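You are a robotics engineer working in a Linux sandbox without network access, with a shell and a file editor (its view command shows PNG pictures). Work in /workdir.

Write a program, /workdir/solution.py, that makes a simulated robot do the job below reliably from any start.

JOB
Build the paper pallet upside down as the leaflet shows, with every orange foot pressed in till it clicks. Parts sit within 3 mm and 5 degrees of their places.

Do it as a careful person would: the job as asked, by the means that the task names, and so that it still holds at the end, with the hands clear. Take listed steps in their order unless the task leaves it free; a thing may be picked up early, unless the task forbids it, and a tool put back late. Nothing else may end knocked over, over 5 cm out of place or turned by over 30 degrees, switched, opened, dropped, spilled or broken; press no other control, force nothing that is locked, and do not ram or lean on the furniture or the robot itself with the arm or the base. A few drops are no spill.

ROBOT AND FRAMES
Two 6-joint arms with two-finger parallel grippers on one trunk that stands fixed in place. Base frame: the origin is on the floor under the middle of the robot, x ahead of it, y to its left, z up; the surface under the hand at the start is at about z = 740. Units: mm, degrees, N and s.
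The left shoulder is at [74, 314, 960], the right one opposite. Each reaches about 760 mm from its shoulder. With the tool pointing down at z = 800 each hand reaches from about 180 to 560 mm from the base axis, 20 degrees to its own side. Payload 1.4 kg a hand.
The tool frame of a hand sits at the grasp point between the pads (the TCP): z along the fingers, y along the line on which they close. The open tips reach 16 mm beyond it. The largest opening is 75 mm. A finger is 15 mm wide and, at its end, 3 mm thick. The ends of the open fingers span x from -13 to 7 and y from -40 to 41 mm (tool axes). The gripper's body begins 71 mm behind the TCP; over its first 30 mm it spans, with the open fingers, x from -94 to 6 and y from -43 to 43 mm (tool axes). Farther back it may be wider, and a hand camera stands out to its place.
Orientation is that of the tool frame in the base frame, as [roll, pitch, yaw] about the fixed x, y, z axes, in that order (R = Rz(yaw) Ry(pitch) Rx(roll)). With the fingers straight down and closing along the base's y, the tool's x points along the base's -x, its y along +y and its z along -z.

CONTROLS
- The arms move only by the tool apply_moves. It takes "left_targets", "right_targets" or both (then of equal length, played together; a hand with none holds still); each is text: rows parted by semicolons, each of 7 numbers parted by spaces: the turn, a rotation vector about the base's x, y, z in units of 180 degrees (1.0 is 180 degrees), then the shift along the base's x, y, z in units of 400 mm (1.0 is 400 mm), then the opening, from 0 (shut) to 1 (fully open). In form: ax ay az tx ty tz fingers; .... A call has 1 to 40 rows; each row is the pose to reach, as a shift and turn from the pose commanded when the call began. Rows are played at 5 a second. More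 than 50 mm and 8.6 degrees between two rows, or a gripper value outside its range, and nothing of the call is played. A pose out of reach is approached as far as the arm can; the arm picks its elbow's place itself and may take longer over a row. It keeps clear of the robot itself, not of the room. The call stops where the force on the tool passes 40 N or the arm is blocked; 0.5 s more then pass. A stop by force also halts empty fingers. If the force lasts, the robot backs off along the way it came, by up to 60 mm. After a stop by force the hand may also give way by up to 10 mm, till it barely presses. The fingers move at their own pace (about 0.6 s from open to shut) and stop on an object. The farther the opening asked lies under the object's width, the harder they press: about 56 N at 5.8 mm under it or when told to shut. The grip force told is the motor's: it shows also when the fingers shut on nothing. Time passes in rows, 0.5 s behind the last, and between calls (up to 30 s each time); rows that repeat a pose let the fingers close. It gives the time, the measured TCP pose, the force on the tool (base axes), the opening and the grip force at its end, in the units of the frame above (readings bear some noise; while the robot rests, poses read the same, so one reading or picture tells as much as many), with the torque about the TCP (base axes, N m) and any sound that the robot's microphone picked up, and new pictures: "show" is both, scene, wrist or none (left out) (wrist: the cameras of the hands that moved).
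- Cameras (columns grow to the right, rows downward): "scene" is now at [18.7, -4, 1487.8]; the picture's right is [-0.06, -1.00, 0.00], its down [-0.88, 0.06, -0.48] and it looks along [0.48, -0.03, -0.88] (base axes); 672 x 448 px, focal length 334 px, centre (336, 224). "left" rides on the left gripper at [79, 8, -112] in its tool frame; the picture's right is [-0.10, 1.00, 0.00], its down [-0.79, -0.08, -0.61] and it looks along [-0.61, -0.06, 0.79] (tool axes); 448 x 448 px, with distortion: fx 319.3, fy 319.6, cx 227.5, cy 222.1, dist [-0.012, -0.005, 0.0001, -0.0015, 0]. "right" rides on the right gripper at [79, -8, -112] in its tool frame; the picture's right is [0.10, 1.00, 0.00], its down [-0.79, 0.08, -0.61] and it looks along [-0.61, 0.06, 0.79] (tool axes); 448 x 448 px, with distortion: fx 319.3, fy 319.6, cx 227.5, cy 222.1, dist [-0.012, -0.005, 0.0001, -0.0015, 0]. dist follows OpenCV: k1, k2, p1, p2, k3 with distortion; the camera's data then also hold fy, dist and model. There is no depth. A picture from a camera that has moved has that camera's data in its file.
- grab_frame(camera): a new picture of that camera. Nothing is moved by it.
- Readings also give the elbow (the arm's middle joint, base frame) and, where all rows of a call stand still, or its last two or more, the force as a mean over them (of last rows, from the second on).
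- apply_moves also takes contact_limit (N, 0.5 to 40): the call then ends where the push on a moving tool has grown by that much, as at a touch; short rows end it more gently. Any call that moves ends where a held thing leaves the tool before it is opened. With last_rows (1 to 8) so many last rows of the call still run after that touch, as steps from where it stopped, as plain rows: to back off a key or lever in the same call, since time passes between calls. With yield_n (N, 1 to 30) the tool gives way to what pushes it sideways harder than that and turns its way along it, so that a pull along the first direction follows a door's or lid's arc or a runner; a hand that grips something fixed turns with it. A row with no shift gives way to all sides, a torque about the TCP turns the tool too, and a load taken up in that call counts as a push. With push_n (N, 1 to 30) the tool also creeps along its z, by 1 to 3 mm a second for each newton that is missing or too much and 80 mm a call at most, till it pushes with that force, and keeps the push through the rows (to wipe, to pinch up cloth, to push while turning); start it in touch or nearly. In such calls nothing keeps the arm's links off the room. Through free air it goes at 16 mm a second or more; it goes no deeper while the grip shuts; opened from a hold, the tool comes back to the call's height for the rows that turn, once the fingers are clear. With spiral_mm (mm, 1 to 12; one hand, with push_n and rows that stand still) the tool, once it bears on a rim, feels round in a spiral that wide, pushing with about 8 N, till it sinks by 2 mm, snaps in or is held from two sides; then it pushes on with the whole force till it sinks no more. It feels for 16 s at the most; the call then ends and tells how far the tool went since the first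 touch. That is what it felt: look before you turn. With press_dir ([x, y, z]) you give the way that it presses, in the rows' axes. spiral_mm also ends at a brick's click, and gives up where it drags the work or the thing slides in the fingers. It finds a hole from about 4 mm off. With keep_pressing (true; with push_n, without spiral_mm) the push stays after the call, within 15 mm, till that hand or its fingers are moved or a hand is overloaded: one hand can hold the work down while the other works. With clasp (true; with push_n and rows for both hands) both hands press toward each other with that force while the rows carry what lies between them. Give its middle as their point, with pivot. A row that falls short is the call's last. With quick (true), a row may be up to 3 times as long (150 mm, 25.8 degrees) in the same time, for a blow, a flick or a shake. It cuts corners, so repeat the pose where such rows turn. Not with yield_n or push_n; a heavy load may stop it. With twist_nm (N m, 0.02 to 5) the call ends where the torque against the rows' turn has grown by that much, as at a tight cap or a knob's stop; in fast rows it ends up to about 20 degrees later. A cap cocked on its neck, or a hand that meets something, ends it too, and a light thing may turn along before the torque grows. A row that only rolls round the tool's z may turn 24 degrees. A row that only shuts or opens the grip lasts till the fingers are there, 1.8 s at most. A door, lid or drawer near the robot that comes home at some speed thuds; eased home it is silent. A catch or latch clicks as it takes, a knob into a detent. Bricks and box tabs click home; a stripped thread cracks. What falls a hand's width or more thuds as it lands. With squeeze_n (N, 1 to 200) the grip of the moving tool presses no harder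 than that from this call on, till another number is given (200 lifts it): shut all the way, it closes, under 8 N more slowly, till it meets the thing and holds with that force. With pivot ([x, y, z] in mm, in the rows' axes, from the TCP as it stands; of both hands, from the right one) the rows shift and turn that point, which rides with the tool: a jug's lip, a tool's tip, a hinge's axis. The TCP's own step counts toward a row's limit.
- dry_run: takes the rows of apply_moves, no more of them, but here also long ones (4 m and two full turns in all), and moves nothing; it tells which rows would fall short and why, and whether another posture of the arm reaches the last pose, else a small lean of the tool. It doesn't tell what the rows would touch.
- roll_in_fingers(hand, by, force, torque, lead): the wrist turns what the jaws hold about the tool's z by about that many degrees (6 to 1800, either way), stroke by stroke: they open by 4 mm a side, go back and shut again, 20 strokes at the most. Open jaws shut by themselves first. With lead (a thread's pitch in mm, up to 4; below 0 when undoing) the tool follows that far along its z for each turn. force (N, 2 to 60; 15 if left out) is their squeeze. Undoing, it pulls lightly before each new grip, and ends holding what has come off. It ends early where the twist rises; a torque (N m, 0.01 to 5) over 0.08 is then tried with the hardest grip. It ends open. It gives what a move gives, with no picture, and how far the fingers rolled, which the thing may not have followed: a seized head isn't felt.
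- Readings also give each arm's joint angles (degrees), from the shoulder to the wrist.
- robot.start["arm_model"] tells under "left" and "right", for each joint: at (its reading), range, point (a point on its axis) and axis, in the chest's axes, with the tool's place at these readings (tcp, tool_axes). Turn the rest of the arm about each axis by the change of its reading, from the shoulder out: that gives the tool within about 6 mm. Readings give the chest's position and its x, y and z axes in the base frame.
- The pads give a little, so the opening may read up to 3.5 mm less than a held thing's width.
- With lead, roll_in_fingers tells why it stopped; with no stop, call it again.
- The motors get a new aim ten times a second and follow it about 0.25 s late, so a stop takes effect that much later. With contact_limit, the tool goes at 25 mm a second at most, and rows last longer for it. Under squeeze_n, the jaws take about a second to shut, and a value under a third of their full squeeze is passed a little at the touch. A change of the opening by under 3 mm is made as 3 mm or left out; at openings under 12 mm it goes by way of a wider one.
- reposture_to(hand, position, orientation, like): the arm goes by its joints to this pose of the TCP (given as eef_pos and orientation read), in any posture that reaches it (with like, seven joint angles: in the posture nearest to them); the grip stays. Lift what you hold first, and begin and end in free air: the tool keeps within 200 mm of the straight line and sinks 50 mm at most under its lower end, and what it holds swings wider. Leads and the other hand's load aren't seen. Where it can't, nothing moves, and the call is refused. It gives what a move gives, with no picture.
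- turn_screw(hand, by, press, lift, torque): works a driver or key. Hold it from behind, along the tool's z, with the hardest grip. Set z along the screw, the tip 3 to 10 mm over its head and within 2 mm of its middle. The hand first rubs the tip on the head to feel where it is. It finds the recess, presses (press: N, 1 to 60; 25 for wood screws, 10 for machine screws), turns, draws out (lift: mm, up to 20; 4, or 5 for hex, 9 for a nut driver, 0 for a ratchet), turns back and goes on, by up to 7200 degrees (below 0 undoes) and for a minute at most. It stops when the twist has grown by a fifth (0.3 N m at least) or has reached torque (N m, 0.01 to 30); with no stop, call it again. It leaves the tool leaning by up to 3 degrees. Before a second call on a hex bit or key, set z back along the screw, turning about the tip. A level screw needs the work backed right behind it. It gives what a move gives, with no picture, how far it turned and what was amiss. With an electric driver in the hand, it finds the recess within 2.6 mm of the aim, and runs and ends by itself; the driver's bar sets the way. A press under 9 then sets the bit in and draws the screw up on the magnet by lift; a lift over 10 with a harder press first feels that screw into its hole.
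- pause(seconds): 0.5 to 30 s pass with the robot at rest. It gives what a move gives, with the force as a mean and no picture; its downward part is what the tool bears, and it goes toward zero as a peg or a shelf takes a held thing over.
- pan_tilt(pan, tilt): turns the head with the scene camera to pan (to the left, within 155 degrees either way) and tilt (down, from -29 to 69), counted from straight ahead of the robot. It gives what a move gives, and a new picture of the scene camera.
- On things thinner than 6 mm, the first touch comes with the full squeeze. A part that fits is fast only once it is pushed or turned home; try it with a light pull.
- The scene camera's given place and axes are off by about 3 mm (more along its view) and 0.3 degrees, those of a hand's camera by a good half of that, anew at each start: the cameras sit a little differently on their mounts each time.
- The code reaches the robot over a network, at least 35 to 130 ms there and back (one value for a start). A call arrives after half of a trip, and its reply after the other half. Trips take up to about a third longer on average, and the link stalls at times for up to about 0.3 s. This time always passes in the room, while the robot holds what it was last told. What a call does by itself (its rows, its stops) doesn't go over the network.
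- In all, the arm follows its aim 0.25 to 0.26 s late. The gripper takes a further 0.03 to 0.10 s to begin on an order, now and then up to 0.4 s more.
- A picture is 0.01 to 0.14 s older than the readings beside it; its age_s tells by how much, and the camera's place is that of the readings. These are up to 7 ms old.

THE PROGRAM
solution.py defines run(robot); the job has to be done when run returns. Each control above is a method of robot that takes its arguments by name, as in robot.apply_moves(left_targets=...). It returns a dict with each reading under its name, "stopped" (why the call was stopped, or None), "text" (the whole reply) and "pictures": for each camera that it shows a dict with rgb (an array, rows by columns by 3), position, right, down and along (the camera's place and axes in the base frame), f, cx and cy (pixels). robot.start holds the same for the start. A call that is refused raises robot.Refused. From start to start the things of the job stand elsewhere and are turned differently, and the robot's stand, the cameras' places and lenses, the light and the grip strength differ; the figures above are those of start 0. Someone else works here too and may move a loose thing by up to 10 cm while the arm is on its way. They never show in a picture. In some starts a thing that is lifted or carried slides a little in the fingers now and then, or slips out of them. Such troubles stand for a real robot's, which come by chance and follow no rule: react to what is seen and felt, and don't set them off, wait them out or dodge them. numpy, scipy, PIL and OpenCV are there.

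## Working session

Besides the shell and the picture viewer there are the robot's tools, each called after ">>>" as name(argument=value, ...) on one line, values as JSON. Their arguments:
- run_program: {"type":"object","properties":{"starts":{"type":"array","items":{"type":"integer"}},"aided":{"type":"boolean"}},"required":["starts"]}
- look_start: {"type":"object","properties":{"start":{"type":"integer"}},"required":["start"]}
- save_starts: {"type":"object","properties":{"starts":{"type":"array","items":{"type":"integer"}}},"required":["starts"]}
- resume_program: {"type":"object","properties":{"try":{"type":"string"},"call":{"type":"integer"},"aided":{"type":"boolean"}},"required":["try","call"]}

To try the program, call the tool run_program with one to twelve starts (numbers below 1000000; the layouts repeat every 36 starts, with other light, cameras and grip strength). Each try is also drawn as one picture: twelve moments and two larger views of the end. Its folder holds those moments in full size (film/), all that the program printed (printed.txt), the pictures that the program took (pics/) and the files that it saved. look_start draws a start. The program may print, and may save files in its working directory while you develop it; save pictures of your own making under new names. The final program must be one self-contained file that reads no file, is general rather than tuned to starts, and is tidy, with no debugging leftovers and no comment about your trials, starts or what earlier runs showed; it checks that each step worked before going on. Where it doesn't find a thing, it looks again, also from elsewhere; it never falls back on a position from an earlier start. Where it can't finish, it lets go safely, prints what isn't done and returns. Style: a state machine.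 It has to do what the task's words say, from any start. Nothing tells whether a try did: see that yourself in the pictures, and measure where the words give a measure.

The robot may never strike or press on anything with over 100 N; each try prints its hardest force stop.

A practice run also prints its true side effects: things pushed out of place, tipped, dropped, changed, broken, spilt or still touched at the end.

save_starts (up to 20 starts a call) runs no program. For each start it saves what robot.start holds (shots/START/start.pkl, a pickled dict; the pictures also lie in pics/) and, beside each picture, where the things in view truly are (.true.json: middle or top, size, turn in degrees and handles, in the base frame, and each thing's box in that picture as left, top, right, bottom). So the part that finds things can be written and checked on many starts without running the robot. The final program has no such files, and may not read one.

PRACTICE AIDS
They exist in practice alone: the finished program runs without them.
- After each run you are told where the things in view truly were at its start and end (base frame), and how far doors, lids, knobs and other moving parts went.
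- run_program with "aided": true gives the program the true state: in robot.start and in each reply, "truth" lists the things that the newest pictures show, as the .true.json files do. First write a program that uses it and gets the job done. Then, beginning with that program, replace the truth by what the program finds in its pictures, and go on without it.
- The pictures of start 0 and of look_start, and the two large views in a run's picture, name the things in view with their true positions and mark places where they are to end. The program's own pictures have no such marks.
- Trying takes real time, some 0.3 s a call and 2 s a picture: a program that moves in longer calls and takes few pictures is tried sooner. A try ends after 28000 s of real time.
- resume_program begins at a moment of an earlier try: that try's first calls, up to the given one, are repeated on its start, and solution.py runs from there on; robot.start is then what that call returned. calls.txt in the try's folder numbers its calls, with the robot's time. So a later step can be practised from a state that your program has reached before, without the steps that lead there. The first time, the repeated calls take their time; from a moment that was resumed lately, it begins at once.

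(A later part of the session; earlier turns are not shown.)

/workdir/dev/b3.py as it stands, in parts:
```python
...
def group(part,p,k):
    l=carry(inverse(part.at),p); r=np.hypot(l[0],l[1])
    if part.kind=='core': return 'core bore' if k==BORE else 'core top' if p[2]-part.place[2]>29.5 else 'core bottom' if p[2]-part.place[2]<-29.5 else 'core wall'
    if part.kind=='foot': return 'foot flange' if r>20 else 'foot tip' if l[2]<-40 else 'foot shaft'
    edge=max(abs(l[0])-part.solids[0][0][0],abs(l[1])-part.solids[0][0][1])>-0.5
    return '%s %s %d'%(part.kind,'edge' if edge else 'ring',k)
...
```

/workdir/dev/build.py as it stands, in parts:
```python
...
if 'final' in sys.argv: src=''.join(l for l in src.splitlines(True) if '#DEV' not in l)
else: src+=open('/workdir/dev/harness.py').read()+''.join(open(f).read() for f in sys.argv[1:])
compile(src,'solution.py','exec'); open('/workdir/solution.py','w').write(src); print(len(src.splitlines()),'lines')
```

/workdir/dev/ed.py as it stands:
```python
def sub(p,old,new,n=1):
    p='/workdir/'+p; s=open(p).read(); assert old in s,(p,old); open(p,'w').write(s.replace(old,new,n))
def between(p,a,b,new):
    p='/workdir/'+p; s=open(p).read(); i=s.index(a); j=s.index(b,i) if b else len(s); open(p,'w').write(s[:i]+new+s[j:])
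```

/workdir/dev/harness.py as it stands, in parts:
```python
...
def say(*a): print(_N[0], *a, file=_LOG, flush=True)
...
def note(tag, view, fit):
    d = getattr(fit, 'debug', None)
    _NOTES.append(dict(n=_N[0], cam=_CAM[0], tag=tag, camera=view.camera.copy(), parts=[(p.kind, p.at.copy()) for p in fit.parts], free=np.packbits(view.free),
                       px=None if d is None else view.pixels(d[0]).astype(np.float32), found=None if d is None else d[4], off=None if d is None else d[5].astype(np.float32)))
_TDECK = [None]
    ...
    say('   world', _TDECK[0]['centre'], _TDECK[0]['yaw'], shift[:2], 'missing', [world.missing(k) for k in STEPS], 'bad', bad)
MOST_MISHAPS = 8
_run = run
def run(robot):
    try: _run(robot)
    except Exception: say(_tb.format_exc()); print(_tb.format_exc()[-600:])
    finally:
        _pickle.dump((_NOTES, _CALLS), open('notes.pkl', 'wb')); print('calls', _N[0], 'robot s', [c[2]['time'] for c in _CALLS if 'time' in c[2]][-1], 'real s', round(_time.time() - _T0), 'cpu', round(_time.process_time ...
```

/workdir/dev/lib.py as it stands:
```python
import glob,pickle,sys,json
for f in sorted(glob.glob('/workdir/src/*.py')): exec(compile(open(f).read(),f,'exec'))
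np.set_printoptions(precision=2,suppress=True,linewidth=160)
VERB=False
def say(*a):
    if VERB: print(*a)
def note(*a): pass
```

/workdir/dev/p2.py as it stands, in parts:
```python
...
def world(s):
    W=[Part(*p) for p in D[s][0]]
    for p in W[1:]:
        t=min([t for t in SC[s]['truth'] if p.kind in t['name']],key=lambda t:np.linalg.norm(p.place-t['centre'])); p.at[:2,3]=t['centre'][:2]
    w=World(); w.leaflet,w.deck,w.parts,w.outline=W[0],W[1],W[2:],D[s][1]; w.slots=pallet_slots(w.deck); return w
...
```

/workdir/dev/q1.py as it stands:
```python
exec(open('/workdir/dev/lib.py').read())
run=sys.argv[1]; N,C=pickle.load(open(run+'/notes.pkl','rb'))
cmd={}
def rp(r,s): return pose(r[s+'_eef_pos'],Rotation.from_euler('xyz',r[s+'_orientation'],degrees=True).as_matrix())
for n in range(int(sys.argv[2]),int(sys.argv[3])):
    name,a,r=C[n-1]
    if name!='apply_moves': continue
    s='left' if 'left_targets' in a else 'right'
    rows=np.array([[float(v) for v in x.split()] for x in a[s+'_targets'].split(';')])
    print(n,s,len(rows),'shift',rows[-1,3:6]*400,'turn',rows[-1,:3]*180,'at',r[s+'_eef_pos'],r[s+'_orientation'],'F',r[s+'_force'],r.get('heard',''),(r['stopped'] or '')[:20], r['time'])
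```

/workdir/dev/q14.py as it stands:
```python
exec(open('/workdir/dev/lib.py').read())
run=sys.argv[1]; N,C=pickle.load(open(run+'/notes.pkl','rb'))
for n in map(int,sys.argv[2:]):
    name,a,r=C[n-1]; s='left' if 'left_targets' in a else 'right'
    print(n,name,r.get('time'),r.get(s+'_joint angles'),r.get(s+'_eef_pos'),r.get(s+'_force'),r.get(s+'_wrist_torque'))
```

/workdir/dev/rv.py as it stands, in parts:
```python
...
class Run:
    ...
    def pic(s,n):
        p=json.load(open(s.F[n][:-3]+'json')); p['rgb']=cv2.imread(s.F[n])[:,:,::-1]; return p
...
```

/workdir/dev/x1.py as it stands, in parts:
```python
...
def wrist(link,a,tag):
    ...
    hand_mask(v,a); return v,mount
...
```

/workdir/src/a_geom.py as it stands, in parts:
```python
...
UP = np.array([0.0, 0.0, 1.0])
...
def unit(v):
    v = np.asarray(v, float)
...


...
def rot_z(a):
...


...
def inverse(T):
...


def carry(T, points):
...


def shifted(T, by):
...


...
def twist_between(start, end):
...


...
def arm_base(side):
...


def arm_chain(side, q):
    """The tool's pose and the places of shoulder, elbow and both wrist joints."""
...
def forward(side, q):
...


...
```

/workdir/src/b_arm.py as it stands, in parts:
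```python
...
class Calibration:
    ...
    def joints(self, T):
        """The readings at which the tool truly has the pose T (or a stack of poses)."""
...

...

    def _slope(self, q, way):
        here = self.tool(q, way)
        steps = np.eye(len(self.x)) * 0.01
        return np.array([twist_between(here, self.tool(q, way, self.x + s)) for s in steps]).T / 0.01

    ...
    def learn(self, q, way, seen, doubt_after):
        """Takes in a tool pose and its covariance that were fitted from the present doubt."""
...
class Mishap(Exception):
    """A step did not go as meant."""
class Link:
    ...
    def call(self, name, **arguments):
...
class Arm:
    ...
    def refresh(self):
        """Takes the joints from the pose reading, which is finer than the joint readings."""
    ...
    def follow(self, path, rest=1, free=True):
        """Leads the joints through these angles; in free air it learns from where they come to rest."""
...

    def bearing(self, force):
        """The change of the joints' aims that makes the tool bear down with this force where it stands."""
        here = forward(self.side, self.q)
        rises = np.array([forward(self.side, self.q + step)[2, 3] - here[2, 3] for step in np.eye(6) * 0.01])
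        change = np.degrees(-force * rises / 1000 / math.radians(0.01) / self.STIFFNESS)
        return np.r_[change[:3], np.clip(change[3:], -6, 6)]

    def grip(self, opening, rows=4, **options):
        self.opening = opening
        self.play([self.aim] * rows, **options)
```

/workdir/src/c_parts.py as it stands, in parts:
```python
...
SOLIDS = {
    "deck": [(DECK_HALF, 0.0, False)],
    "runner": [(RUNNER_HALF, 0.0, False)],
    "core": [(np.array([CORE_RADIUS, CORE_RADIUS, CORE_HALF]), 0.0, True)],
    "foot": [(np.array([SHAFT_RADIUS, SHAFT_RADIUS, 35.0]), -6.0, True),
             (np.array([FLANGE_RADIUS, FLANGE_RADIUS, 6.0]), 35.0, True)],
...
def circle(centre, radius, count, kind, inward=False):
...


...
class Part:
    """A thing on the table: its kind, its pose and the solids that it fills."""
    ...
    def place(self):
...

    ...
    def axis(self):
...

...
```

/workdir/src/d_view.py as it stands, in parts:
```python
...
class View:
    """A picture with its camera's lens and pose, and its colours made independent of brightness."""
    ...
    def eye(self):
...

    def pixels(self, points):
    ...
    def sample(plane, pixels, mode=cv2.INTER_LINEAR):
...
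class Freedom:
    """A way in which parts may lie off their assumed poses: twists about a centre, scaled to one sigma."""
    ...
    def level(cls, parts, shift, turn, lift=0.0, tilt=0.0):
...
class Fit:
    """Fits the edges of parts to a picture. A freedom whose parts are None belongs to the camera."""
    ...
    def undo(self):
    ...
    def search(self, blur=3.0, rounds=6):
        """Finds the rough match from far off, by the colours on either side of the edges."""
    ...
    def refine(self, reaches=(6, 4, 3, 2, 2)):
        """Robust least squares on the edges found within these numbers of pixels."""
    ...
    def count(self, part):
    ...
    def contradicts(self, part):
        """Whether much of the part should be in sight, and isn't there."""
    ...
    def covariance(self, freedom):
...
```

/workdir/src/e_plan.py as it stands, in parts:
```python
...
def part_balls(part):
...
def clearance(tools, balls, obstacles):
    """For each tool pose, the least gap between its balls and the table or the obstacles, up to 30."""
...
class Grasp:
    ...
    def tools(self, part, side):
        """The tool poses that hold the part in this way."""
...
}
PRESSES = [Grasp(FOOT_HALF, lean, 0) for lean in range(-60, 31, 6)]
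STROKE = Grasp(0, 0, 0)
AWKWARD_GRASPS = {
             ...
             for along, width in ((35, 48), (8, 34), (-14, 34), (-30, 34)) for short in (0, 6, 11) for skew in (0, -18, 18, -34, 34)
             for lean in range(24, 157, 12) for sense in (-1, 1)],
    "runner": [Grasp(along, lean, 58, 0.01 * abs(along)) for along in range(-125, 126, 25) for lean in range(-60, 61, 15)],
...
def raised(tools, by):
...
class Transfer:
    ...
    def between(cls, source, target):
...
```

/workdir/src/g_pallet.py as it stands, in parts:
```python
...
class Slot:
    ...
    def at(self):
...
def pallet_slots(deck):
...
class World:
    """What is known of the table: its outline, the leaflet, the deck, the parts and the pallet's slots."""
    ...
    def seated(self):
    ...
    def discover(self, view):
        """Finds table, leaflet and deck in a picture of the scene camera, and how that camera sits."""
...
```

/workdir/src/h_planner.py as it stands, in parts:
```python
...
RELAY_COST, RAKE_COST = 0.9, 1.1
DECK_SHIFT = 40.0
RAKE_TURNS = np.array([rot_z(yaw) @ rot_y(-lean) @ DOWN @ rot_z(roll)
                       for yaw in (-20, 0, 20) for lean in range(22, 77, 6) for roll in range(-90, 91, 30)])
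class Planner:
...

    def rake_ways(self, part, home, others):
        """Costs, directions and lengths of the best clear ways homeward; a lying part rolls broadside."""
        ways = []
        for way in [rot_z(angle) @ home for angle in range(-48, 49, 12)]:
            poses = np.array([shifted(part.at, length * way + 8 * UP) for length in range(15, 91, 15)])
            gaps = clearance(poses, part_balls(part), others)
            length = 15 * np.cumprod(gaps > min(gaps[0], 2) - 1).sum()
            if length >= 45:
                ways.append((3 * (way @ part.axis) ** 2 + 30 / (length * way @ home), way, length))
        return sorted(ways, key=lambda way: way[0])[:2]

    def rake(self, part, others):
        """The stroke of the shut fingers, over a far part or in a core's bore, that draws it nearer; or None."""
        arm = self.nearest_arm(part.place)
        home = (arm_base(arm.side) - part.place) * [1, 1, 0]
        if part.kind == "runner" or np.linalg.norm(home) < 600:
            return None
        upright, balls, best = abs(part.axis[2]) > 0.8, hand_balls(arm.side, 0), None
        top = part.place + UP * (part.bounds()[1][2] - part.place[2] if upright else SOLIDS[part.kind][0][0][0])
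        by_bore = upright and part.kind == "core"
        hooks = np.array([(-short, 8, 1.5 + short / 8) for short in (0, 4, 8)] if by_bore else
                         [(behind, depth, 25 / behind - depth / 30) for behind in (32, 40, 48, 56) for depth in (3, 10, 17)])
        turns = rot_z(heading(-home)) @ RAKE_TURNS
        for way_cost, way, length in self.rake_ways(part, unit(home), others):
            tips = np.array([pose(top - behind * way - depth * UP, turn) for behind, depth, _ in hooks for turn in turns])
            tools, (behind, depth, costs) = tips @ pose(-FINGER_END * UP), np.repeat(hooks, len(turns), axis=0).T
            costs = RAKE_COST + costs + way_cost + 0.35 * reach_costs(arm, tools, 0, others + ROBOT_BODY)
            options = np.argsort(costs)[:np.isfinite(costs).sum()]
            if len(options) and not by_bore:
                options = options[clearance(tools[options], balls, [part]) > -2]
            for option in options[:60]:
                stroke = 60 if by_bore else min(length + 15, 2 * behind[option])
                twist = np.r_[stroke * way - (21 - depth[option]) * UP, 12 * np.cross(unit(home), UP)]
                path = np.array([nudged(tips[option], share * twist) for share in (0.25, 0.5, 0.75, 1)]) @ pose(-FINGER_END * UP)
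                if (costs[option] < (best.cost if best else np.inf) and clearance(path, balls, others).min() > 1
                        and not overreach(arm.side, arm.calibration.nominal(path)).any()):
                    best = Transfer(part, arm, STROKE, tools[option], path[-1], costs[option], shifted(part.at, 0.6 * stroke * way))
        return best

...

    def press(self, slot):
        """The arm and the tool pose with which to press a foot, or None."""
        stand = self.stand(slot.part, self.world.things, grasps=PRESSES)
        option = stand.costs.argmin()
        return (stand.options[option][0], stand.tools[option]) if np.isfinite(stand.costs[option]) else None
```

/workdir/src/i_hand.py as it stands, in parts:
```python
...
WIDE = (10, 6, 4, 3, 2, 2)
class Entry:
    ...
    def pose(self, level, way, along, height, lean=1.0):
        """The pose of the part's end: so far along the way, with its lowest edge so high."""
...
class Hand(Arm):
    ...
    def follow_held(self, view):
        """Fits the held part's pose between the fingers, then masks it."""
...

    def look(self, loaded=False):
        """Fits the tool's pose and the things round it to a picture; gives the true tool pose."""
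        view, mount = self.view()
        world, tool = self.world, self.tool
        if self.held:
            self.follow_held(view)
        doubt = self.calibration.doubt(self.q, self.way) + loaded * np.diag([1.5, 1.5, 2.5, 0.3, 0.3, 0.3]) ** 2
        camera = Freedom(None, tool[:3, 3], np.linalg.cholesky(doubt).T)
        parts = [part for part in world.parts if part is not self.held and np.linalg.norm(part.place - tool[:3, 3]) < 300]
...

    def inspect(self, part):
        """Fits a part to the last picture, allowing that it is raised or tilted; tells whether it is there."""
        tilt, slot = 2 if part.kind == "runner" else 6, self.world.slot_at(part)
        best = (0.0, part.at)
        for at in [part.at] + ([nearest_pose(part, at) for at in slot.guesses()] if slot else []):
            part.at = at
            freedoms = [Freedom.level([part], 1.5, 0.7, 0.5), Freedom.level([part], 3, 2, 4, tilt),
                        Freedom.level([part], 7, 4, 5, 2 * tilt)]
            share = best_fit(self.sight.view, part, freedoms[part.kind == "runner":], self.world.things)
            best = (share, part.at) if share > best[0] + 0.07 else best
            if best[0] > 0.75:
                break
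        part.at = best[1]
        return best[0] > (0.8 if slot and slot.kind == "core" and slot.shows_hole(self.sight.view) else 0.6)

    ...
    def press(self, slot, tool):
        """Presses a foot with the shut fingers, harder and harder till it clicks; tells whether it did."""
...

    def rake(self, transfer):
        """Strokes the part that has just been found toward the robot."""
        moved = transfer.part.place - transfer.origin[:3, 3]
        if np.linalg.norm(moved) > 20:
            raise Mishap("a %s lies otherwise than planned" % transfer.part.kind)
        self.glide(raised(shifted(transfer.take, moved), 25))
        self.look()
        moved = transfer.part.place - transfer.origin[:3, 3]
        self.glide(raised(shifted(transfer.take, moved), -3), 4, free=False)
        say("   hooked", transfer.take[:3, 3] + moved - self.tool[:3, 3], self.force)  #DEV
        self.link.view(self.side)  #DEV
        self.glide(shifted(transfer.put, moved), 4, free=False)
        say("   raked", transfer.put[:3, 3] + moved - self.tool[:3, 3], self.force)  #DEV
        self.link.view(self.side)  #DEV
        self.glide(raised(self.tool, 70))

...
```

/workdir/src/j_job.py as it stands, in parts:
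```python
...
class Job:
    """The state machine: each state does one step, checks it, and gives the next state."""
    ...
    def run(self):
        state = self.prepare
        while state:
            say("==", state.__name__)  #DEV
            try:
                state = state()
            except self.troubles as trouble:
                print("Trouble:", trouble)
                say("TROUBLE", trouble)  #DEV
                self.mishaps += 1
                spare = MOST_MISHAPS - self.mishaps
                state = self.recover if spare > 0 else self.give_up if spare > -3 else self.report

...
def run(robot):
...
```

```bash
cd /workdir && sed -n '/^69[0-9] /p;/^70[0-6] /p' runs/021_start8/log.txt | cut -c1-220; python dev/q1.py runs/021_start8 695 706; python dev/q14.py runs/021_start8 701 702 703 704; python dev/p2.py 8 10 15 23 18 4
```

```text
691    look d33/36 f23/24 f33/37 r32/37 r67/93 c2/2 c0/0 f24/24 [-1.2  0.6 -0.9 -0.1  0.   0.4]
693    approach [-0.7  0.5 -0.2]
695    force 12 [ 0.1  0.2 16.5]
696    CALL apply_moves {} {'heard': 'snap'}
696    force 16 [-0.4  1.6 21.9]
698 PRESSED [422.4 -25.6 791. ] True ['snap', 'snap', 'snap']
698 == press
700    look d10/11 f17/17 r21/32 c6/6 c1/1 f24/24 [ 0.1 -0.1 -0.9 -0.   0.1 -0. ]
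702    approach [-0.1  2.3 -2.4]
704    CALL apply_moves {} {'stopped': 'stopped in row 4 (right hand): the arm was blocked (hand on something outside); the commanded pose is now the measured one'}
705 PRESSED [642.3 -29.1 791. ] False ['snap', 'snap', 'snap']
705 == press
695 right 3 shift [-26.38 -21.18 -37.37] turn [-5.4   6.54  0.02] at [423.2, -25.6, 847.9] [177.9, 18.5, -143.4] F [0.1, 0.2, 16.5]   1297.9
696 right 2 shift [ -9.48  -7.27 -11.12] turn [-1.73  2.22  0.01] at [420.2, -27.2, 846.3] [177.7, 17.9, -143.4] F [-0.4, 1.6, 21.9] snap  1298.8
697 right 3 shift [35.86 28.45 48.49] turn [ 7.13 -8.75 -0.03] at [421.5, -25.9, 849.6] [177.6, 18.4, -143.5] F [-2.4, -0.9, 8.3]   1300.0
698 right 6 shift [-3.    1.41 86.6 ] turn [ 2.26 -3.28  0.87] at [414.4, -30.3, 905.6] [177.5, 19.1, -143.2] F [-0.5, -1.2, -2.4]   1301.8
699 right 11 shift [204.36 -21.58 -36.48] turn [ 13.67 -24.43 -13.25] at [615.1, -52.4, 888.0] [178.1, 47.8, -156.0] F [-6.6, -2.5, 0.6]   1304.6
701 right 4 shift [ 13.08  19.4  -24.07] turn [-0.47  0.99  1.51] at [636.4, -35.3, 868.9] [178.1, 48.3, -155.3] F [-6.3, -3.5, 0.3]   1306.2
702 right 4 shift [ -4.04   0.06 -22.58] turn [-0.09  0.25  0.24] at [634.5, -34.7, 857.0] [178.5, 48.3, -154.7] F [0.7, -0.6, 2.0]   1307.6
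703 right 5 shift [ 0.73 -4.14 -7.6 ] turn [-0.15  0.21 -0.49] at [634.6, -35.0, 850.5] [178.6, 48.7, -154.6] F [0.7, -0.6, 2.1]   1309.2
704 right 4 shift [-50.97 -24.36 -86.98] turn [-6.34 13.21 -0.14] at [647.9, -30.3, 849.4] [178.7, 52.5, -154.6] F [-0.7, 0.5, 1.2]  stopped in row 4 (ri 1311.0
705 right 6 shift [-40.55 -12.26  50.14] turn [-1.14  3.72 -0.11] at [611.8, -44.7, 884.8] [178.5, 47.6, -154.7] F [6.9, 2.0, -0.4]   1312.8
701 apply_moves 1306.2 [24.1, 55.2, 0.0, 59.9, 16.6, 87.7, -0.4] [636.4, -35.3, 868.9] [-6.3, -3.5, 0.3] [0.07, -0.03, -0.02]
702 apply_moves 1307.6 [24.2, 55.5, 0.0, 62.0, 14.2, 87.7, -0.7] [634.5, -34.7, 857.0] [0.7, -0.6, 2.0] [-0.05, 0.07, -0.06]
703 apply_moves 1309.2 [24.2, 55.7, 0.0, 63.4, 12.2, 87.7, -0.8] [634.6, -35.0, 850.5] [0.7, -0.6, 2.1] [0.01, 0.07, -0.01]
704 apply_moves 1311.0 [24.1, 57.1, 0.0, 63.5, 7.0, 87.7, -0.8] [647.9, -30.3, 849.4] [-0.7, 0.5, 1.2] [0.0, 0.03, -0.03]
8 17s 25 h0.7 [0:fL(731,102)a-14l-132s11k18:4.6] cL-48^:2.1 rR-45:3.9 fL-72^:4.5 fL-72^:4.5 + + [22:fL(707,313)a0l0s0k0:1.7]RAKE[-58.  -1.] +
10 6s 19 h0.6 cL-62:4.3 rR-45:5.4 rR-18:2.0 fL30^:4.2 +
15 15s 25 h20.0 SHIFT[-35.  20.] 1.1 + + + + rR-18^:3.6 rL-45:3.4 + [22:fL(672,397)a0l0s0k0:1.6]RAKE[-61.  16.] +
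23 10s 20 h20.0 SHIFT[-34. -21.] 1.2 rR-45:3.6 fL-78^:4.5 + + +
18 6s 21 h0.5 cL-32^:1.5 rR-27:2.5 fL30^:4.0 fL-72^:4.4 + [19:fL(772,206)a-30l-132s11k0:3.3] fL-54:4.0
4 11s 23 h0.5 cL-48^:2.1 rR-36:3.0 fL-72^:4.4 + [19:fL(666,158)a-30l108s11k0:3.7] +
```

```bash
cd /workdir && cat > dev/q19.py <<'E'
import sys,re,numpy as np
sq=lambda s:re.sub(r'\[ ','[',re.sub(r'\s+',' ',s))
for d in sys.argv[1:]:
    L=open(d+'/log.txt').read().splitlines()
    for i,l in enumerate(L):
        m=re.search(r'PLAN (\w+) (\w+) \[(.*?)\].* a(-?\d+) l(-?\d+) s(\d+) k(-?\d+) ([\d.]+)',l)
        if not m or m.group(4)=='0' and m.group(5)=='0': continue
        rest=[]
        for x in L[i+1:]:
            if 'PLAN' in x or '== check' in x: break
            rest.append(x)
        tr=[x.split('TROUBLE')[1][:32] for x in rest if 'TROUBLE' in x]; ap=[sq(x[x.index('['):]) for x in rest if re.search('approach|again',x)][-1:]; g=[x.split()[-1] for x in rest if 'gripped' in x]
        if m.group(6)!='0' or m.group(7)!='0' or any('missed' in t or 'stopped' in t or 'otherwise' in t for t in tr): print(d[5:],l.split()[0],m.group(1),[round(float(v)) for v in m.group(3).split()][:2],*m.group(4,5,6,7,8),ap,g,tr)
E
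python dev/q19.py runs/021_* runs/020_*
```

```text
021_start0 472 foot [662, 467] 35 -132 6 -18 2.1 ['[-0.5 0.4 -0.8]'] ['47.5'] []
021_start0 512 foot [764, 424] 35 36 11 -18 2.6 ['[-1.2 1.8 -0.1]'] ['0.0'] [' the fingers missed a foot']
021_start0 534 foot [719, 305] 35 36 6 -18 1.5 ['[0.6 0.1 0.7]'] ['46.7'] []
021_start1 18 foot [671, 149] 35 -132 6 -18 2.7 ['[-2.1 0.2 -0.4]'] ['47.1'] []
021_start1 150 foot [686, 307] -14 -120 6 0 2.0 ['[-0.8 0.1 0.2]'] ['32.4'] []
021_start12 18 foot [621, 92] 35 60 6 18 1.7 ['[-2.1 0.2 -2.5]'] ['46.7'] []
021_start12 355 foot [605, 375] 35 72 6 0 1.1 ['[0.3 -0.2 -1.1]'] ['46.7'] []
021_start18 125 core [650, 189] 21 -56 7 0 2.6 ['[-1.5 0.8 1.1]'] ['41.1'] []
021_start18 507 foot [764, 166] -30 -144 11 34 8.3 ['[3.4 1.6 11.2]'] ['0.4'] [' the left arm stopped: stopped i']
021_start2 127 core [635, 494] 16 -40 0 0 0.9 ['[0.6 0.1 -0.4]'] ['0.0'] [' the fingers missed a core']
021_start2 187 runner [478, -462] -45 -18 0 0 1.9 ['[0.6 0.7 0.8]'] ['56.4'] [' the right arm stopped: stopped ']
021_start2 367 foot [662, 377] 8 -120 6 0 1.6 ['[1.3 1.5 -0.5]'] ['32.2'] []
021_start2 407 foot [657, 263] 35 -60 6 -18 2.0 ['[-1.4 0.1 0.1]'] ['47.4'] []
021_start8 18 foot [737, 101] -30 -132 11 18 5.1 ['[0.5 -1.4 -3.1]'] ['33.6'] []
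021_start8 516 foot [576, 236] 35 84 6 0 1.0 ['[-0.7 -1.6 -0.1]'] ['47.1'] []
021_start8 623 foot [643, 315] 35 36 6 18 1.9 ['[0.5 -0.6 1.6]'] [] [' the left arm stopped: stopped i']
021_start9 133 core [208, 254] 21 -56 7 0 2.3 ['[0.4 0.7 0.4]'] ['42.2'] []
020_start0 289 foot [662, 467] 35 -132 6 -18 2.1 ['[-0.6 -1.5 -1.3]'] ['47.1'] []
020_start0 327 foot [764, 424] 35 36 11 -18 2.6 ['[0.1 1.1 -0. ]'] ['11.0'] [' the fingers missed a foot']
020_start0 338 foot [746, 444] -20 -132 11 -34 4.2 ['[0.3 -2.8 -0.9]'] ['33.1'] []
020_start15 293 runner [463, -273] -45 -18 0 0 1.9 ['[1.6 0.4 0.5]'] ['56.6'] [' the right arm stopped: stopped ']
020_start15 509 foot [666, 393] 35 -120 6 18 2.3 ['[-0.6 -0. -2.8]'] ['47.3'] []
020_start4 18 foot [662, 162] 8 84 11 0 4.1 ['[-0.7 -0. -1.8]'] ['32.3'] []
020_start4 451 foot [681, 265] 35 -132 6 18 2.0 ['[-0.9 -1.2 -1.3]'] ['47.0'] []
020_start9 18 core [256, -28] 16 16 0 0 0.2 ['[0.1 0.2 -0.4]'] ['0.0'] [' the fingers missed a core']
020_start9 34 core [255, 127] 16 16 0 0 0.2 ['[1.3 -1.3 0.9]'] ['0.0'] [' the fingers missed a core']
020_start9 55 core [255, 127] 16 16 0 0 0.2 [] [] [' a core lies otherwise than plan']
020_start9 65 core [256, -27] 16 16 0 0 0.2 ['[-1.6 0.4 -0.7]'] ['0.0'] [' the fingers missed a core']
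```

```bash
cd /workdir && grep -h "stopped'" runs/021_*/log.txt runs/020_*/log.txt | cut -c1-230; sed -n '/^12[7-9] /p;/^13[0-9] /p' runs/021_start2/log.txt | cut -c1-170;  sed -n '/^62[5-9] /p;/^63[0-3] /p' runs/021_start8/log.txt | cut -c1-170
```

```text
517    CALL apply_moves {} {'stopped': 'stopped in row 8 (left hand): the arm was blocked; the commanded pose is now the measured one'}
194    CALL apply_moves {} {'stopped': 'stopped in row 7 (right hand): the held thing left the tool; the commanded pose is now the measured one'}
629    CALL apply_moves {'squeeze_n': 25.0} {'stopped': 'stopped in row 1 (left hand): the held thing left the tool; the commanded pose is now the measured one'}
704    CALL apply_moves {} {'stopped': 'stopped in row 4 (right hand): the arm was blocked (hand on something outside); the commanded pose is now the measured one'}
728    CALL apply_moves {} {'stopped': 'stopped in row 4 (right hand): the arm was blocked (hand on something outside); the commanded pose is now the measured one'}
737    CALL apply_moves {} {'stopped': 'stopped in row 4 (right hand): the arm was blocked (hand on something outside); the commanded pose is now the measured one'}
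302    CALL apply_moves {} {'stopped': 'stopped in row 6 (right hand): the held thing left the tool; the commanded pose is now the measured one', 'heard': 'thud'}
561    CALL apply_moves {} {'stopped': 'stopped in row 2 (left hand): the arm was blocked (hand on something outside); the commanded pose is now the measured one', 'heard': 'snap'}
626    CALL apply_moves {} {'stopped': 'stopped in row 2 (left hand): the arm was blocked (hand on something outside); the commanded pose is now the measured one'}
641    CALL apply_moves {} {'stopped': 'stopped in row 2 (left hand): the arm was blocked (hand on something outside); the commanded pose is now the measured one'}
515    CALL apply_moves {} {'stopped': 'stopped in row 2 (right hand): the arm was blocked (hand on something outside); the commanded pose is now the measured one', 'heard': 'snap'}
535    CALL apply_moves {} {'stopped': 'stopped in row 2 (right hand): the arm was blocked (hand on something outside); the commanded pose is now the measured one', 'heard': 'snap'}
558    CALL apply_moves {} {'stopped': 'stopped in row 2 (right hand): the arm was blocked (hand on something outside); the commanded pose is now the measured one'}
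570    CALL apply_moves {} {'stopped': 'stopped in row 2 (right hand): the arm was blocked (hand on something outside); the commanded pose is now the measured one'}
582    CALL apply_moves {} {'stopped': 'stopped in row 2 (right hand): the arm was blocked (hand on something outside); the commanded pose is now the measured one'}
596    CALL apply_moves {} {'stopped': 'stopped in row 2 (right hand): the arm was blocked (hand on something outside); the commanded pose is now the measured one'}
127 deck 0.6227610552688816 1.0
127    world [458.0, 64.0, 750.0] -93.0 [-1.9  0.6] missing [0, 0, 0] bad []
127 == plan
127 PLAN core left [635.3 493.9 770. ] -> [ 557.2 -101.2  780. ] slot a16 l-40 s0 k0 0.9
127 == sight
129    look f31/31 c93/98 [ 0.6 -1.2 -0.4 -0.  -0.  -0.1]
129 == take
129    found [-1.   1.7  0.   0.   0.   0. ] gap 8.0
131    look f14/15 [-0.5  0.3 -0.7 -0.   0.1  0. ]
132    approach [ 0.6  0.1 -0.4]
133    gripped 0.0
135 TROUBLE the fingers missed a core
135 == recover
136 == survey
138 deck 0.6525599953776009 1.0
138 lost core [634.3 495.6 770. ] [96.] [0.]
138 found core [703.5 442.  762. ] [0.8 0.6 0. ] 0.82
138    world [458.0, 64.0, 750.0] -93.0 [-1.9  0.6] missing [0, 0, 0] bad [('core', [703.0, 442.0, 762.0], ([699.0, 437.0, 770.0], 0))]
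138 == plan
138 PLAN core left [703.5 442.  762. ] -> [652.2 478.7 762. ]  a0 l0 s0 k0 2.0
138 == sight
625    look d24/27 f10/11 r36/42 c7/8 f47/48 [ 0.5 -1.3  0.5  0.2 -0.1 -0.2]
625 == take
625    found [-1.3 -0.1  0.   0.  -0.   0. ] gap 11.5
627    look d36/37 c6/9 f37/45 [-0.2  1.3 -0.8 -0.   0.   0.2]
628    approach [ 0.5 -0.6  1.6]
629    CALL apply_moves {'squeeze_n': 25.0} {'stopped': 'stopped in row 1 (left hand): the held thing left the tool; the commanded pose is now the measured one'}
629 TROUBLE the left arm stopped: stopped in row 1 (left hand): the held thing left the tool; the commanded pose is now the measured one
629 == recover
630 == survey
632 deck 0.26447440374221287 1.0
632 lost foot [643.5 313.7 761. ] [88.] [16.]
632 found foot [621.  294.5 761. ] [0.7 0.7 0.1] 0.91
632    world [529.0, -27.0, 750.0] -91.0 [ 3.4 -0.1] missing [0, 0, 0] bad [('core', [423.0, -26.0, 780.0], ([639.0, -27.0, 780.0], 0)), ('core', [426.0, 134.0, 780.0], (
632 == plan
632 PLAN foot left [621.  294.5 761. ] -> [440. 450. 761.]  a35 l-120 s0 k0 1.5
632 == sight
```

```bash
cd /workdir && cp -r src src_021 && python - <<'E'
exec(open('dev/ed.py').read())
# harness: state dumps and resume
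sub('dev/harness.py',"MOST_MISHAPS = 8\n",'''import sys as _sys, types as _types, os as _os
_mod = _sys.modules['sol'] = _types.ModuleType('sol'); _STATES = {}
for _k, _v in list(globals().items()):
    if isinstance(_v, type) and _v.__module__ == Part.__module__: _v.__module__ = 'sol'; setattr(_mod, _k, _v)
RESUME = None
def checkpoint(job, state):
    if state.__name__ not in ('plan', 'press'): return
    keep = job.link.robot, job.link.reply, job.troubles, [h.sight for h in job.hands]
    job.link.robot = job.link.reply = job.troubles = None
    for h in job.hands: h.sight = None
    _STATES[_N[0]] = _pickle.dumps((state.__name__, job))
    job.link.robot, job.link.reply, job.troubles = keep[:3]
    for h, s in zip(job.hands, keep[3]): h.sight = s
def _patch(old, new):
    for k, v in vars(new).items(): vars(old).setdefault(k, v)
def resumed(robot):
    name, job = _pickle.loads(_pickle.load(open('/workdir/runs/%s/states.pkl' % RESUME[0], 'rb'))[RESUME[1]])
    fresh = Job(robot); job.link.robot, job.link.reply, job.troubles = robot, robot.start, fresh.troubles
    for o, n in [(job, fresh), (job.world, fresh.world), (job.planner, fresh.planner)] + list(zip(job.hands, fresh.hands)) + list(zip(job.world.slots, pallet_slots(job.world.deck))) + [(p, Part(p.kind, p.at)) for p in job.world.things if p.kind in SOLIDS]: _patch(o, n)
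    job.mishaps = 0; _TDECK[0] = dict(centre=job.world.deck.place.round().tolist(), yaw=0)
    def prepare():
        for hand in job.hands: hand.refresh(); hand.follow([hand.q], rest=1)
        return getattr(job, RESUME[2] if len(RESUME) > 2 else name)
    job.prepare = prepare; job.run()
MOST_MISHAPS = 12
''')
sub('dev/harness.py',"    try: _run(robot)","    try: (resumed if RESUME else _run)(robot)")
sub('dev/harness.py',"        _pickle.dump((_NOTES","        _pickle.dump(_STATES, open('states.pkl', 'wb')); _pickle.dump((_NOTES")
sub('src/j_job.py','''            say("==", state.__name__)  #DEV
''','''            say("==", state.__name__)  #DEV
            checkpoint(self, state)  #DEV
''')
E
cat > dev/q20.py <<'E'
# colour of runner slots in scene pictures, filled or not
exec(open('/workdir/dev/rv.py').read())
A={0:[],1:[]}
for d in sys.argv[1:]:
    R=Run(d); sc=[n for n in R.F if R.C[n-1][0]=='grab_frame' and R.C[n-1][1]['camera']=='scene']
    w=World(); v=View(R.pic(sc[0])); w.discover(v)
    for n in sc[3::2]:
        v=View(R.pic(n)); v.camera=v.camera@w.scene_error; T=[t for t in R.C[n-1][2]['truth'] if 'runner' in t['name']]
        for s in w.slots[6:9]:
            there=any(np.linalg.norm(s.at[:3,3]-t['centre'])<9 for t in T)
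            px=v.pixels(carry(s.at,[(x,y,8) for x in range(-80,81,20) for y in (-18,18)]))
            dk=v.pixels(carry(w.deck.at,[(x,y,10) for x in (-80,80) for y in range(-120,121,30)]))
            f=lambda P,px:np.median(v.sample(P,px))
            A[int(there)].append([f(v.warmth,px),f(v.redness,px),f(v.warmth,px)-f(v.warmth,dk),f(v.redness,px)-f(v.redness,dk),f(v.light,px)-f(v.light,dk),np.mean((v.sample(v.warmth,px)>.2)&(v.sample(v.redness,px)<.3))])
for k in A: print(k,len(A[k])); print(np.percentile(A[k],[0,2,50,98,100],axis=0))
E
python dev/q20.py runs/021_start{0,1,2,8,9,12,14,18}
```

```text
0 148
[[ 0.15  0.08 -0.68 -0.26 -0.42  0.  ]
 [ 0.23  0.11 -0.59 -0.25 -0.36  0.  ]
 [ 0.81  0.33 -0.01 -0.01 -0.    0.06]
 [ 0.89  0.38  0.07  0.02  0.51  1.  ]
 [ 0.91  0.38  0.1   0.03  0.55  1.  ]]
1 149
[[ 0.51  0.15 -0.42 -0.2   0.33  0.89]
 [ 0.51  0.16 -0.41 -0.2   0.35  0.94]
 [ 0.55  0.19 -0.31 -0.17  0.55  1.  ]
 [ 0.61  0.23 -0.24 -0.13  0.84  1.  ]
 [ 0.62  0.23 -0.23 -0.12  0.86  1.  ]]
```

```bash
cd /workdir && python - <<'E'
exec(open('dev/ed.py').read())
# --- second look
sub('src/b_arm.py','''    def _slope(self, q, way):''','''    def distrust(self):
        """Allows for a larger error of the joints where the arm stands now."""
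        self.P[self.PASSING, self.PASSING] += np.eye(6) * 0.6 ** 2

    def _slope(self, q, way):''')
between('src/i_hand.py','    def look(self, loaded=False):','    def inspect(self, part):','''    def fit_surroundings(self, view, loaded):
        """Fits the camera and the things near it, leaving out parts that don't match; also tells if most did."""
        world, tool = self.world, self.tool
        doubt = self.calibration.doubt(self.q, self.way) + loaded * np.diag([1.5, 1.5, 2.5, 0.3, 0.3, 0.3]) ** 2
        camera = Freedom(None, tool[:3, 3], np.linalg.cholesky(doubt).T)
        parts = [part for part in world.parts if part is not self.held and np.linalg.norm(part.place - tool[:3, 3]) < 300]
        screens = [thing for thing in world.things if thing is not self.held and thing not in [world.deck] + parts]
        expected = 0
        for attempt in range(3):
            riders = [part for part in parts if part in world.seated()]
            freedoms = [Freedom.level([world.deck] + riders, 2, 0.5)] * world.jolted
            freedoms += [Freedom.level([part], *((0.7, 0.3) if part in riders else (3, 3))) for part in parts]
            fit = Fit(view, [world.deck] + parts, [camera] + freedoms, screens)
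            (fit.search() if np.trace(doubt[:3, :3]) > 60 else fit).refine(WIDE)
            expected = max(expected, fit.shown.sum())
            wrong = [part for part, shown in zip(parts, fit.shown[1:]) if shown > 3 and fit.count(part) < 0.55 * shown]
            if not wrong or attempt == 2:
                break
            fit.undo()
            parts, screens = [part for part in parts if part not in wrong], screens + wrong
        return fit, not fit.contradicts(world.deck) and (expected < 25 or fit.matched.sum() > 0.35 * expected)

    def look(self, loaded=False):
        """Learns from a picture where the tool and the things round it truly are; looks twice if it makes no sense."""
        world, deck_before = self.world, self.world.deck.at
        for last in (False, True):
            view, mount = self.view()
            if self.held:
                self.follow_held(view)
            fit, plausible = self.fit_surroundings(view, loaded)
            note("look", view, fit)  #DEV
            say("   look" + "" * plausible + " IMPLAUSIBLE" * (not plausible), " ".join("%s%d/%d" % (p.kind[0], m, s) for p, m, s in zip(fit.parts, fit.matched, fit.shown) if s), twist_between(self.tool, view.camera @ inverse(mount)))  #DEV
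            if plausible or last:
                break
            fit.undo()
            self.calibration.distrust()
            self.link.call("pause", seconds=0.5)
        if fit.contradicts(world.deck):
            fit.undo()
            raise Mishap("the deck is not where it was")
        seen, self.sight = view.camera @ inverse(mount), fit
        for part in world.seated():
            if part not in fit.parts:
                part.at = world.deck.at @ inverse(deck_before) @ part.at
        if not loaded:
            self.calibration.learn(self.q, self.way, seen, fit.covariance(fit.freedoms[0]))
        if self.held:
            self.held.at = seen @ self.hold

''')
# --- pressing
between('src/b_arm.py','    def bearing(self, force):','    def grip(self','''    def bearing(self, force):
        """The change of the joints' aims that makes the tool bear down, slantwise where that spares the weak wrist."""
        here = forward(self.side, self.q)[:3, 3]
        levers = np.array([forward(self.side, self.q + step)[:3, 3] - here for step in np.eye(6) * 0.01]) / math.radians(0.01)
        down, out = (np.degrees(force * levers @ way / 1000 / self.STIFFNESS)
                     for way in (-UP, unit((here - arm_base(self.side)) * [1, 1, 0])))
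        change = down + out * np.clip((np.clip(down[3], -5, 5) - down[3]) / out[3], -0.3, 0.3)
        return np.r_[change[:3], np.clip(change[3:], -6, 6)]

''')
between('src/h_planner.py','    def press(self, slot):',None,'''    def press(self, slot):
        """The arm and the tool pose with which to press a foot, with the wrist as near above it as can be; or None."""
        stand = self.stand(slot.part, self.world.things, grasps=PRESSES)
        wrists = np.array([arm_chain(arm.side, arm.calibration.joints(tool))[1][2]
                           for (arm, _), tool in zip(stand.options, stand.tools)])
        costs = stand.costs + ((wrists - slot.part.place)[:, :2] ** 2).sum(axis=1) / 55 ** 2
        option = costs.argmin()
        return (stand.options[option][0], stand.tools[option]) if np.isfinite(costs[option]) else None
''')
sub('src/e_plan.py','range(-60, 31, 6)]\nSTROKE','range(-60, 31, 3)]\nSTROKE')
sub('src/e_plan.py','''for lean in range(24, 157, 12) for sense in (-1, 1)],''','''for lean in range(24, 157, 12) for sense in (-1, 1) if short < 11 or width < 48],''')
# --- raking
between('src/h_planner.py','    def rake_ways(self','    def rake(self','''    def rake_ways(self, part, home, others):
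        """Costs, directions and lengths of the best clear ways home; a lying foot rolls round in a circle."""
        lengths, ways = np.arange(15, 226, 15), []
        if part.kind == "foot" and abs(part.axis[2]) < 0.8:
            apex = pose(part.place - ROLLING_RADIUS * part.axis)
            tracks = [(unit(sense * np.cross(UP, part.axis) + 0.3 * unit(home)), 0.0,
                       [apex @ pose(turn=rot_z(sense * angle)) @ inverse(apex) @ part.at for angle in np.degrees(lengths / ROLLING_RADIUS)])
                      for sense in (-1, 1)]
        else:
            tracks = [(way, 3 * (way @ part.axis) ** 2, [shifted(part.at, length * way) for length in lengths[:6]])
                      for way in [rot_z(angle) @ unit(home) for angle in range(-48, 49, 12)]]
        for way, cost, poses in tracks:
            gaps = clearance(raised(poses, 8), part_balls(part), others)
            clear = np.cumprod(gaps > min(gaps[0], 2) - 1).sum()
            gains = np.linalg.norm(home) - np.linalg.norm((part.place + home - np.array(poses)[:clear, :3, 3])[:, :2], axis=1)
            if clear >= 3 and gains.max() > 15:
                ways.append((cost + 30 / gains.max() + 0.02 * max(40 - gains[:6].max(), 0), way, lengths[clear - 1]))
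        return sorted(ways, key=lambda way: way[0])[:2]

''')
sub('src/h_planner.py','self.rake_ways(part, unit(home), others)','self.rake_ways(part, home, others)')
sub('src/h_planner.py','DECK_SHIFT = 40.0\n','DECK_SHIFT, ROLLING_RADIUS = 40.0, 204.0\n')
E
python dev/p2.py 0 18 19 16 14 8 10 34 29
```

```text
0 12s 22 h0.5 rR-36:2.8 [12:fL(661,462)a0l0s0k0:1.3]RAKE[-52. -43.] + [15:fL(764,421)a35l36s6k-18:2.7] [18:fL(764,262)a0l0s0k0:2.8]RAKE[-48.  32.] +
18 7s 22 h0.5 cL-32^:1.5 rR-27:2.5 fL30^:4.0 fL-72^:4.4 + [19:fL(772,206)a0l0s0k0:3.0]RAKE[-4. 48.] [20:fL(767,253)a-30l-132s6k0:2.8]
19 8s 20 h0.5 cR-56:3.2 rR-18:2.1 + [18:fL(762,357)a-30l-132s11k-18:3.1]
16 14s 21 h0.5 cR-56:2.6 rR-45:4.0 rR-18:1.9 + + + +
14 18s 23 h0.5 cR-56:1.9 rR-27:2.4 rR-36:2.8 + + + + [19:fL(761,372)a0l0s0k0:2.5]RAKE[-57.  -9.] [20:fL(704,362)a0l0s0k0:1.5]RAKE[-57.  -9.] +
8 25s 26 h0.7 [0:fL(731,102)a0l0s0k0:4.1]RAKE[-9. 35.] [1:fL(721,136)a-14l-132s11k0:4.1] cL-48^:2.1 rR-45:3.9 fL-72^:4.5 fL-78^:4.8 + + [23:fL(707,313)a0l0s0k0:1.5]RAKE[-58.  -0.] +
10 6s 19 h0.6 cL-62:4.3 rR-45:5.4 rR-18:2.0 fL30^:4.2 +
34 16s 21 h0.5 rR-45:3.3 + [15:fL(736,411)a0l0s0k0:2.1]RAKE[-66.  11.] [16:fL(669,421)a0l0s0k0:1.3]RAKE[-66.  10.] + +
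29 9s 21 h0.5 rR-18:2.1 rR0:2.2 fL-72^:4.5 + +
```

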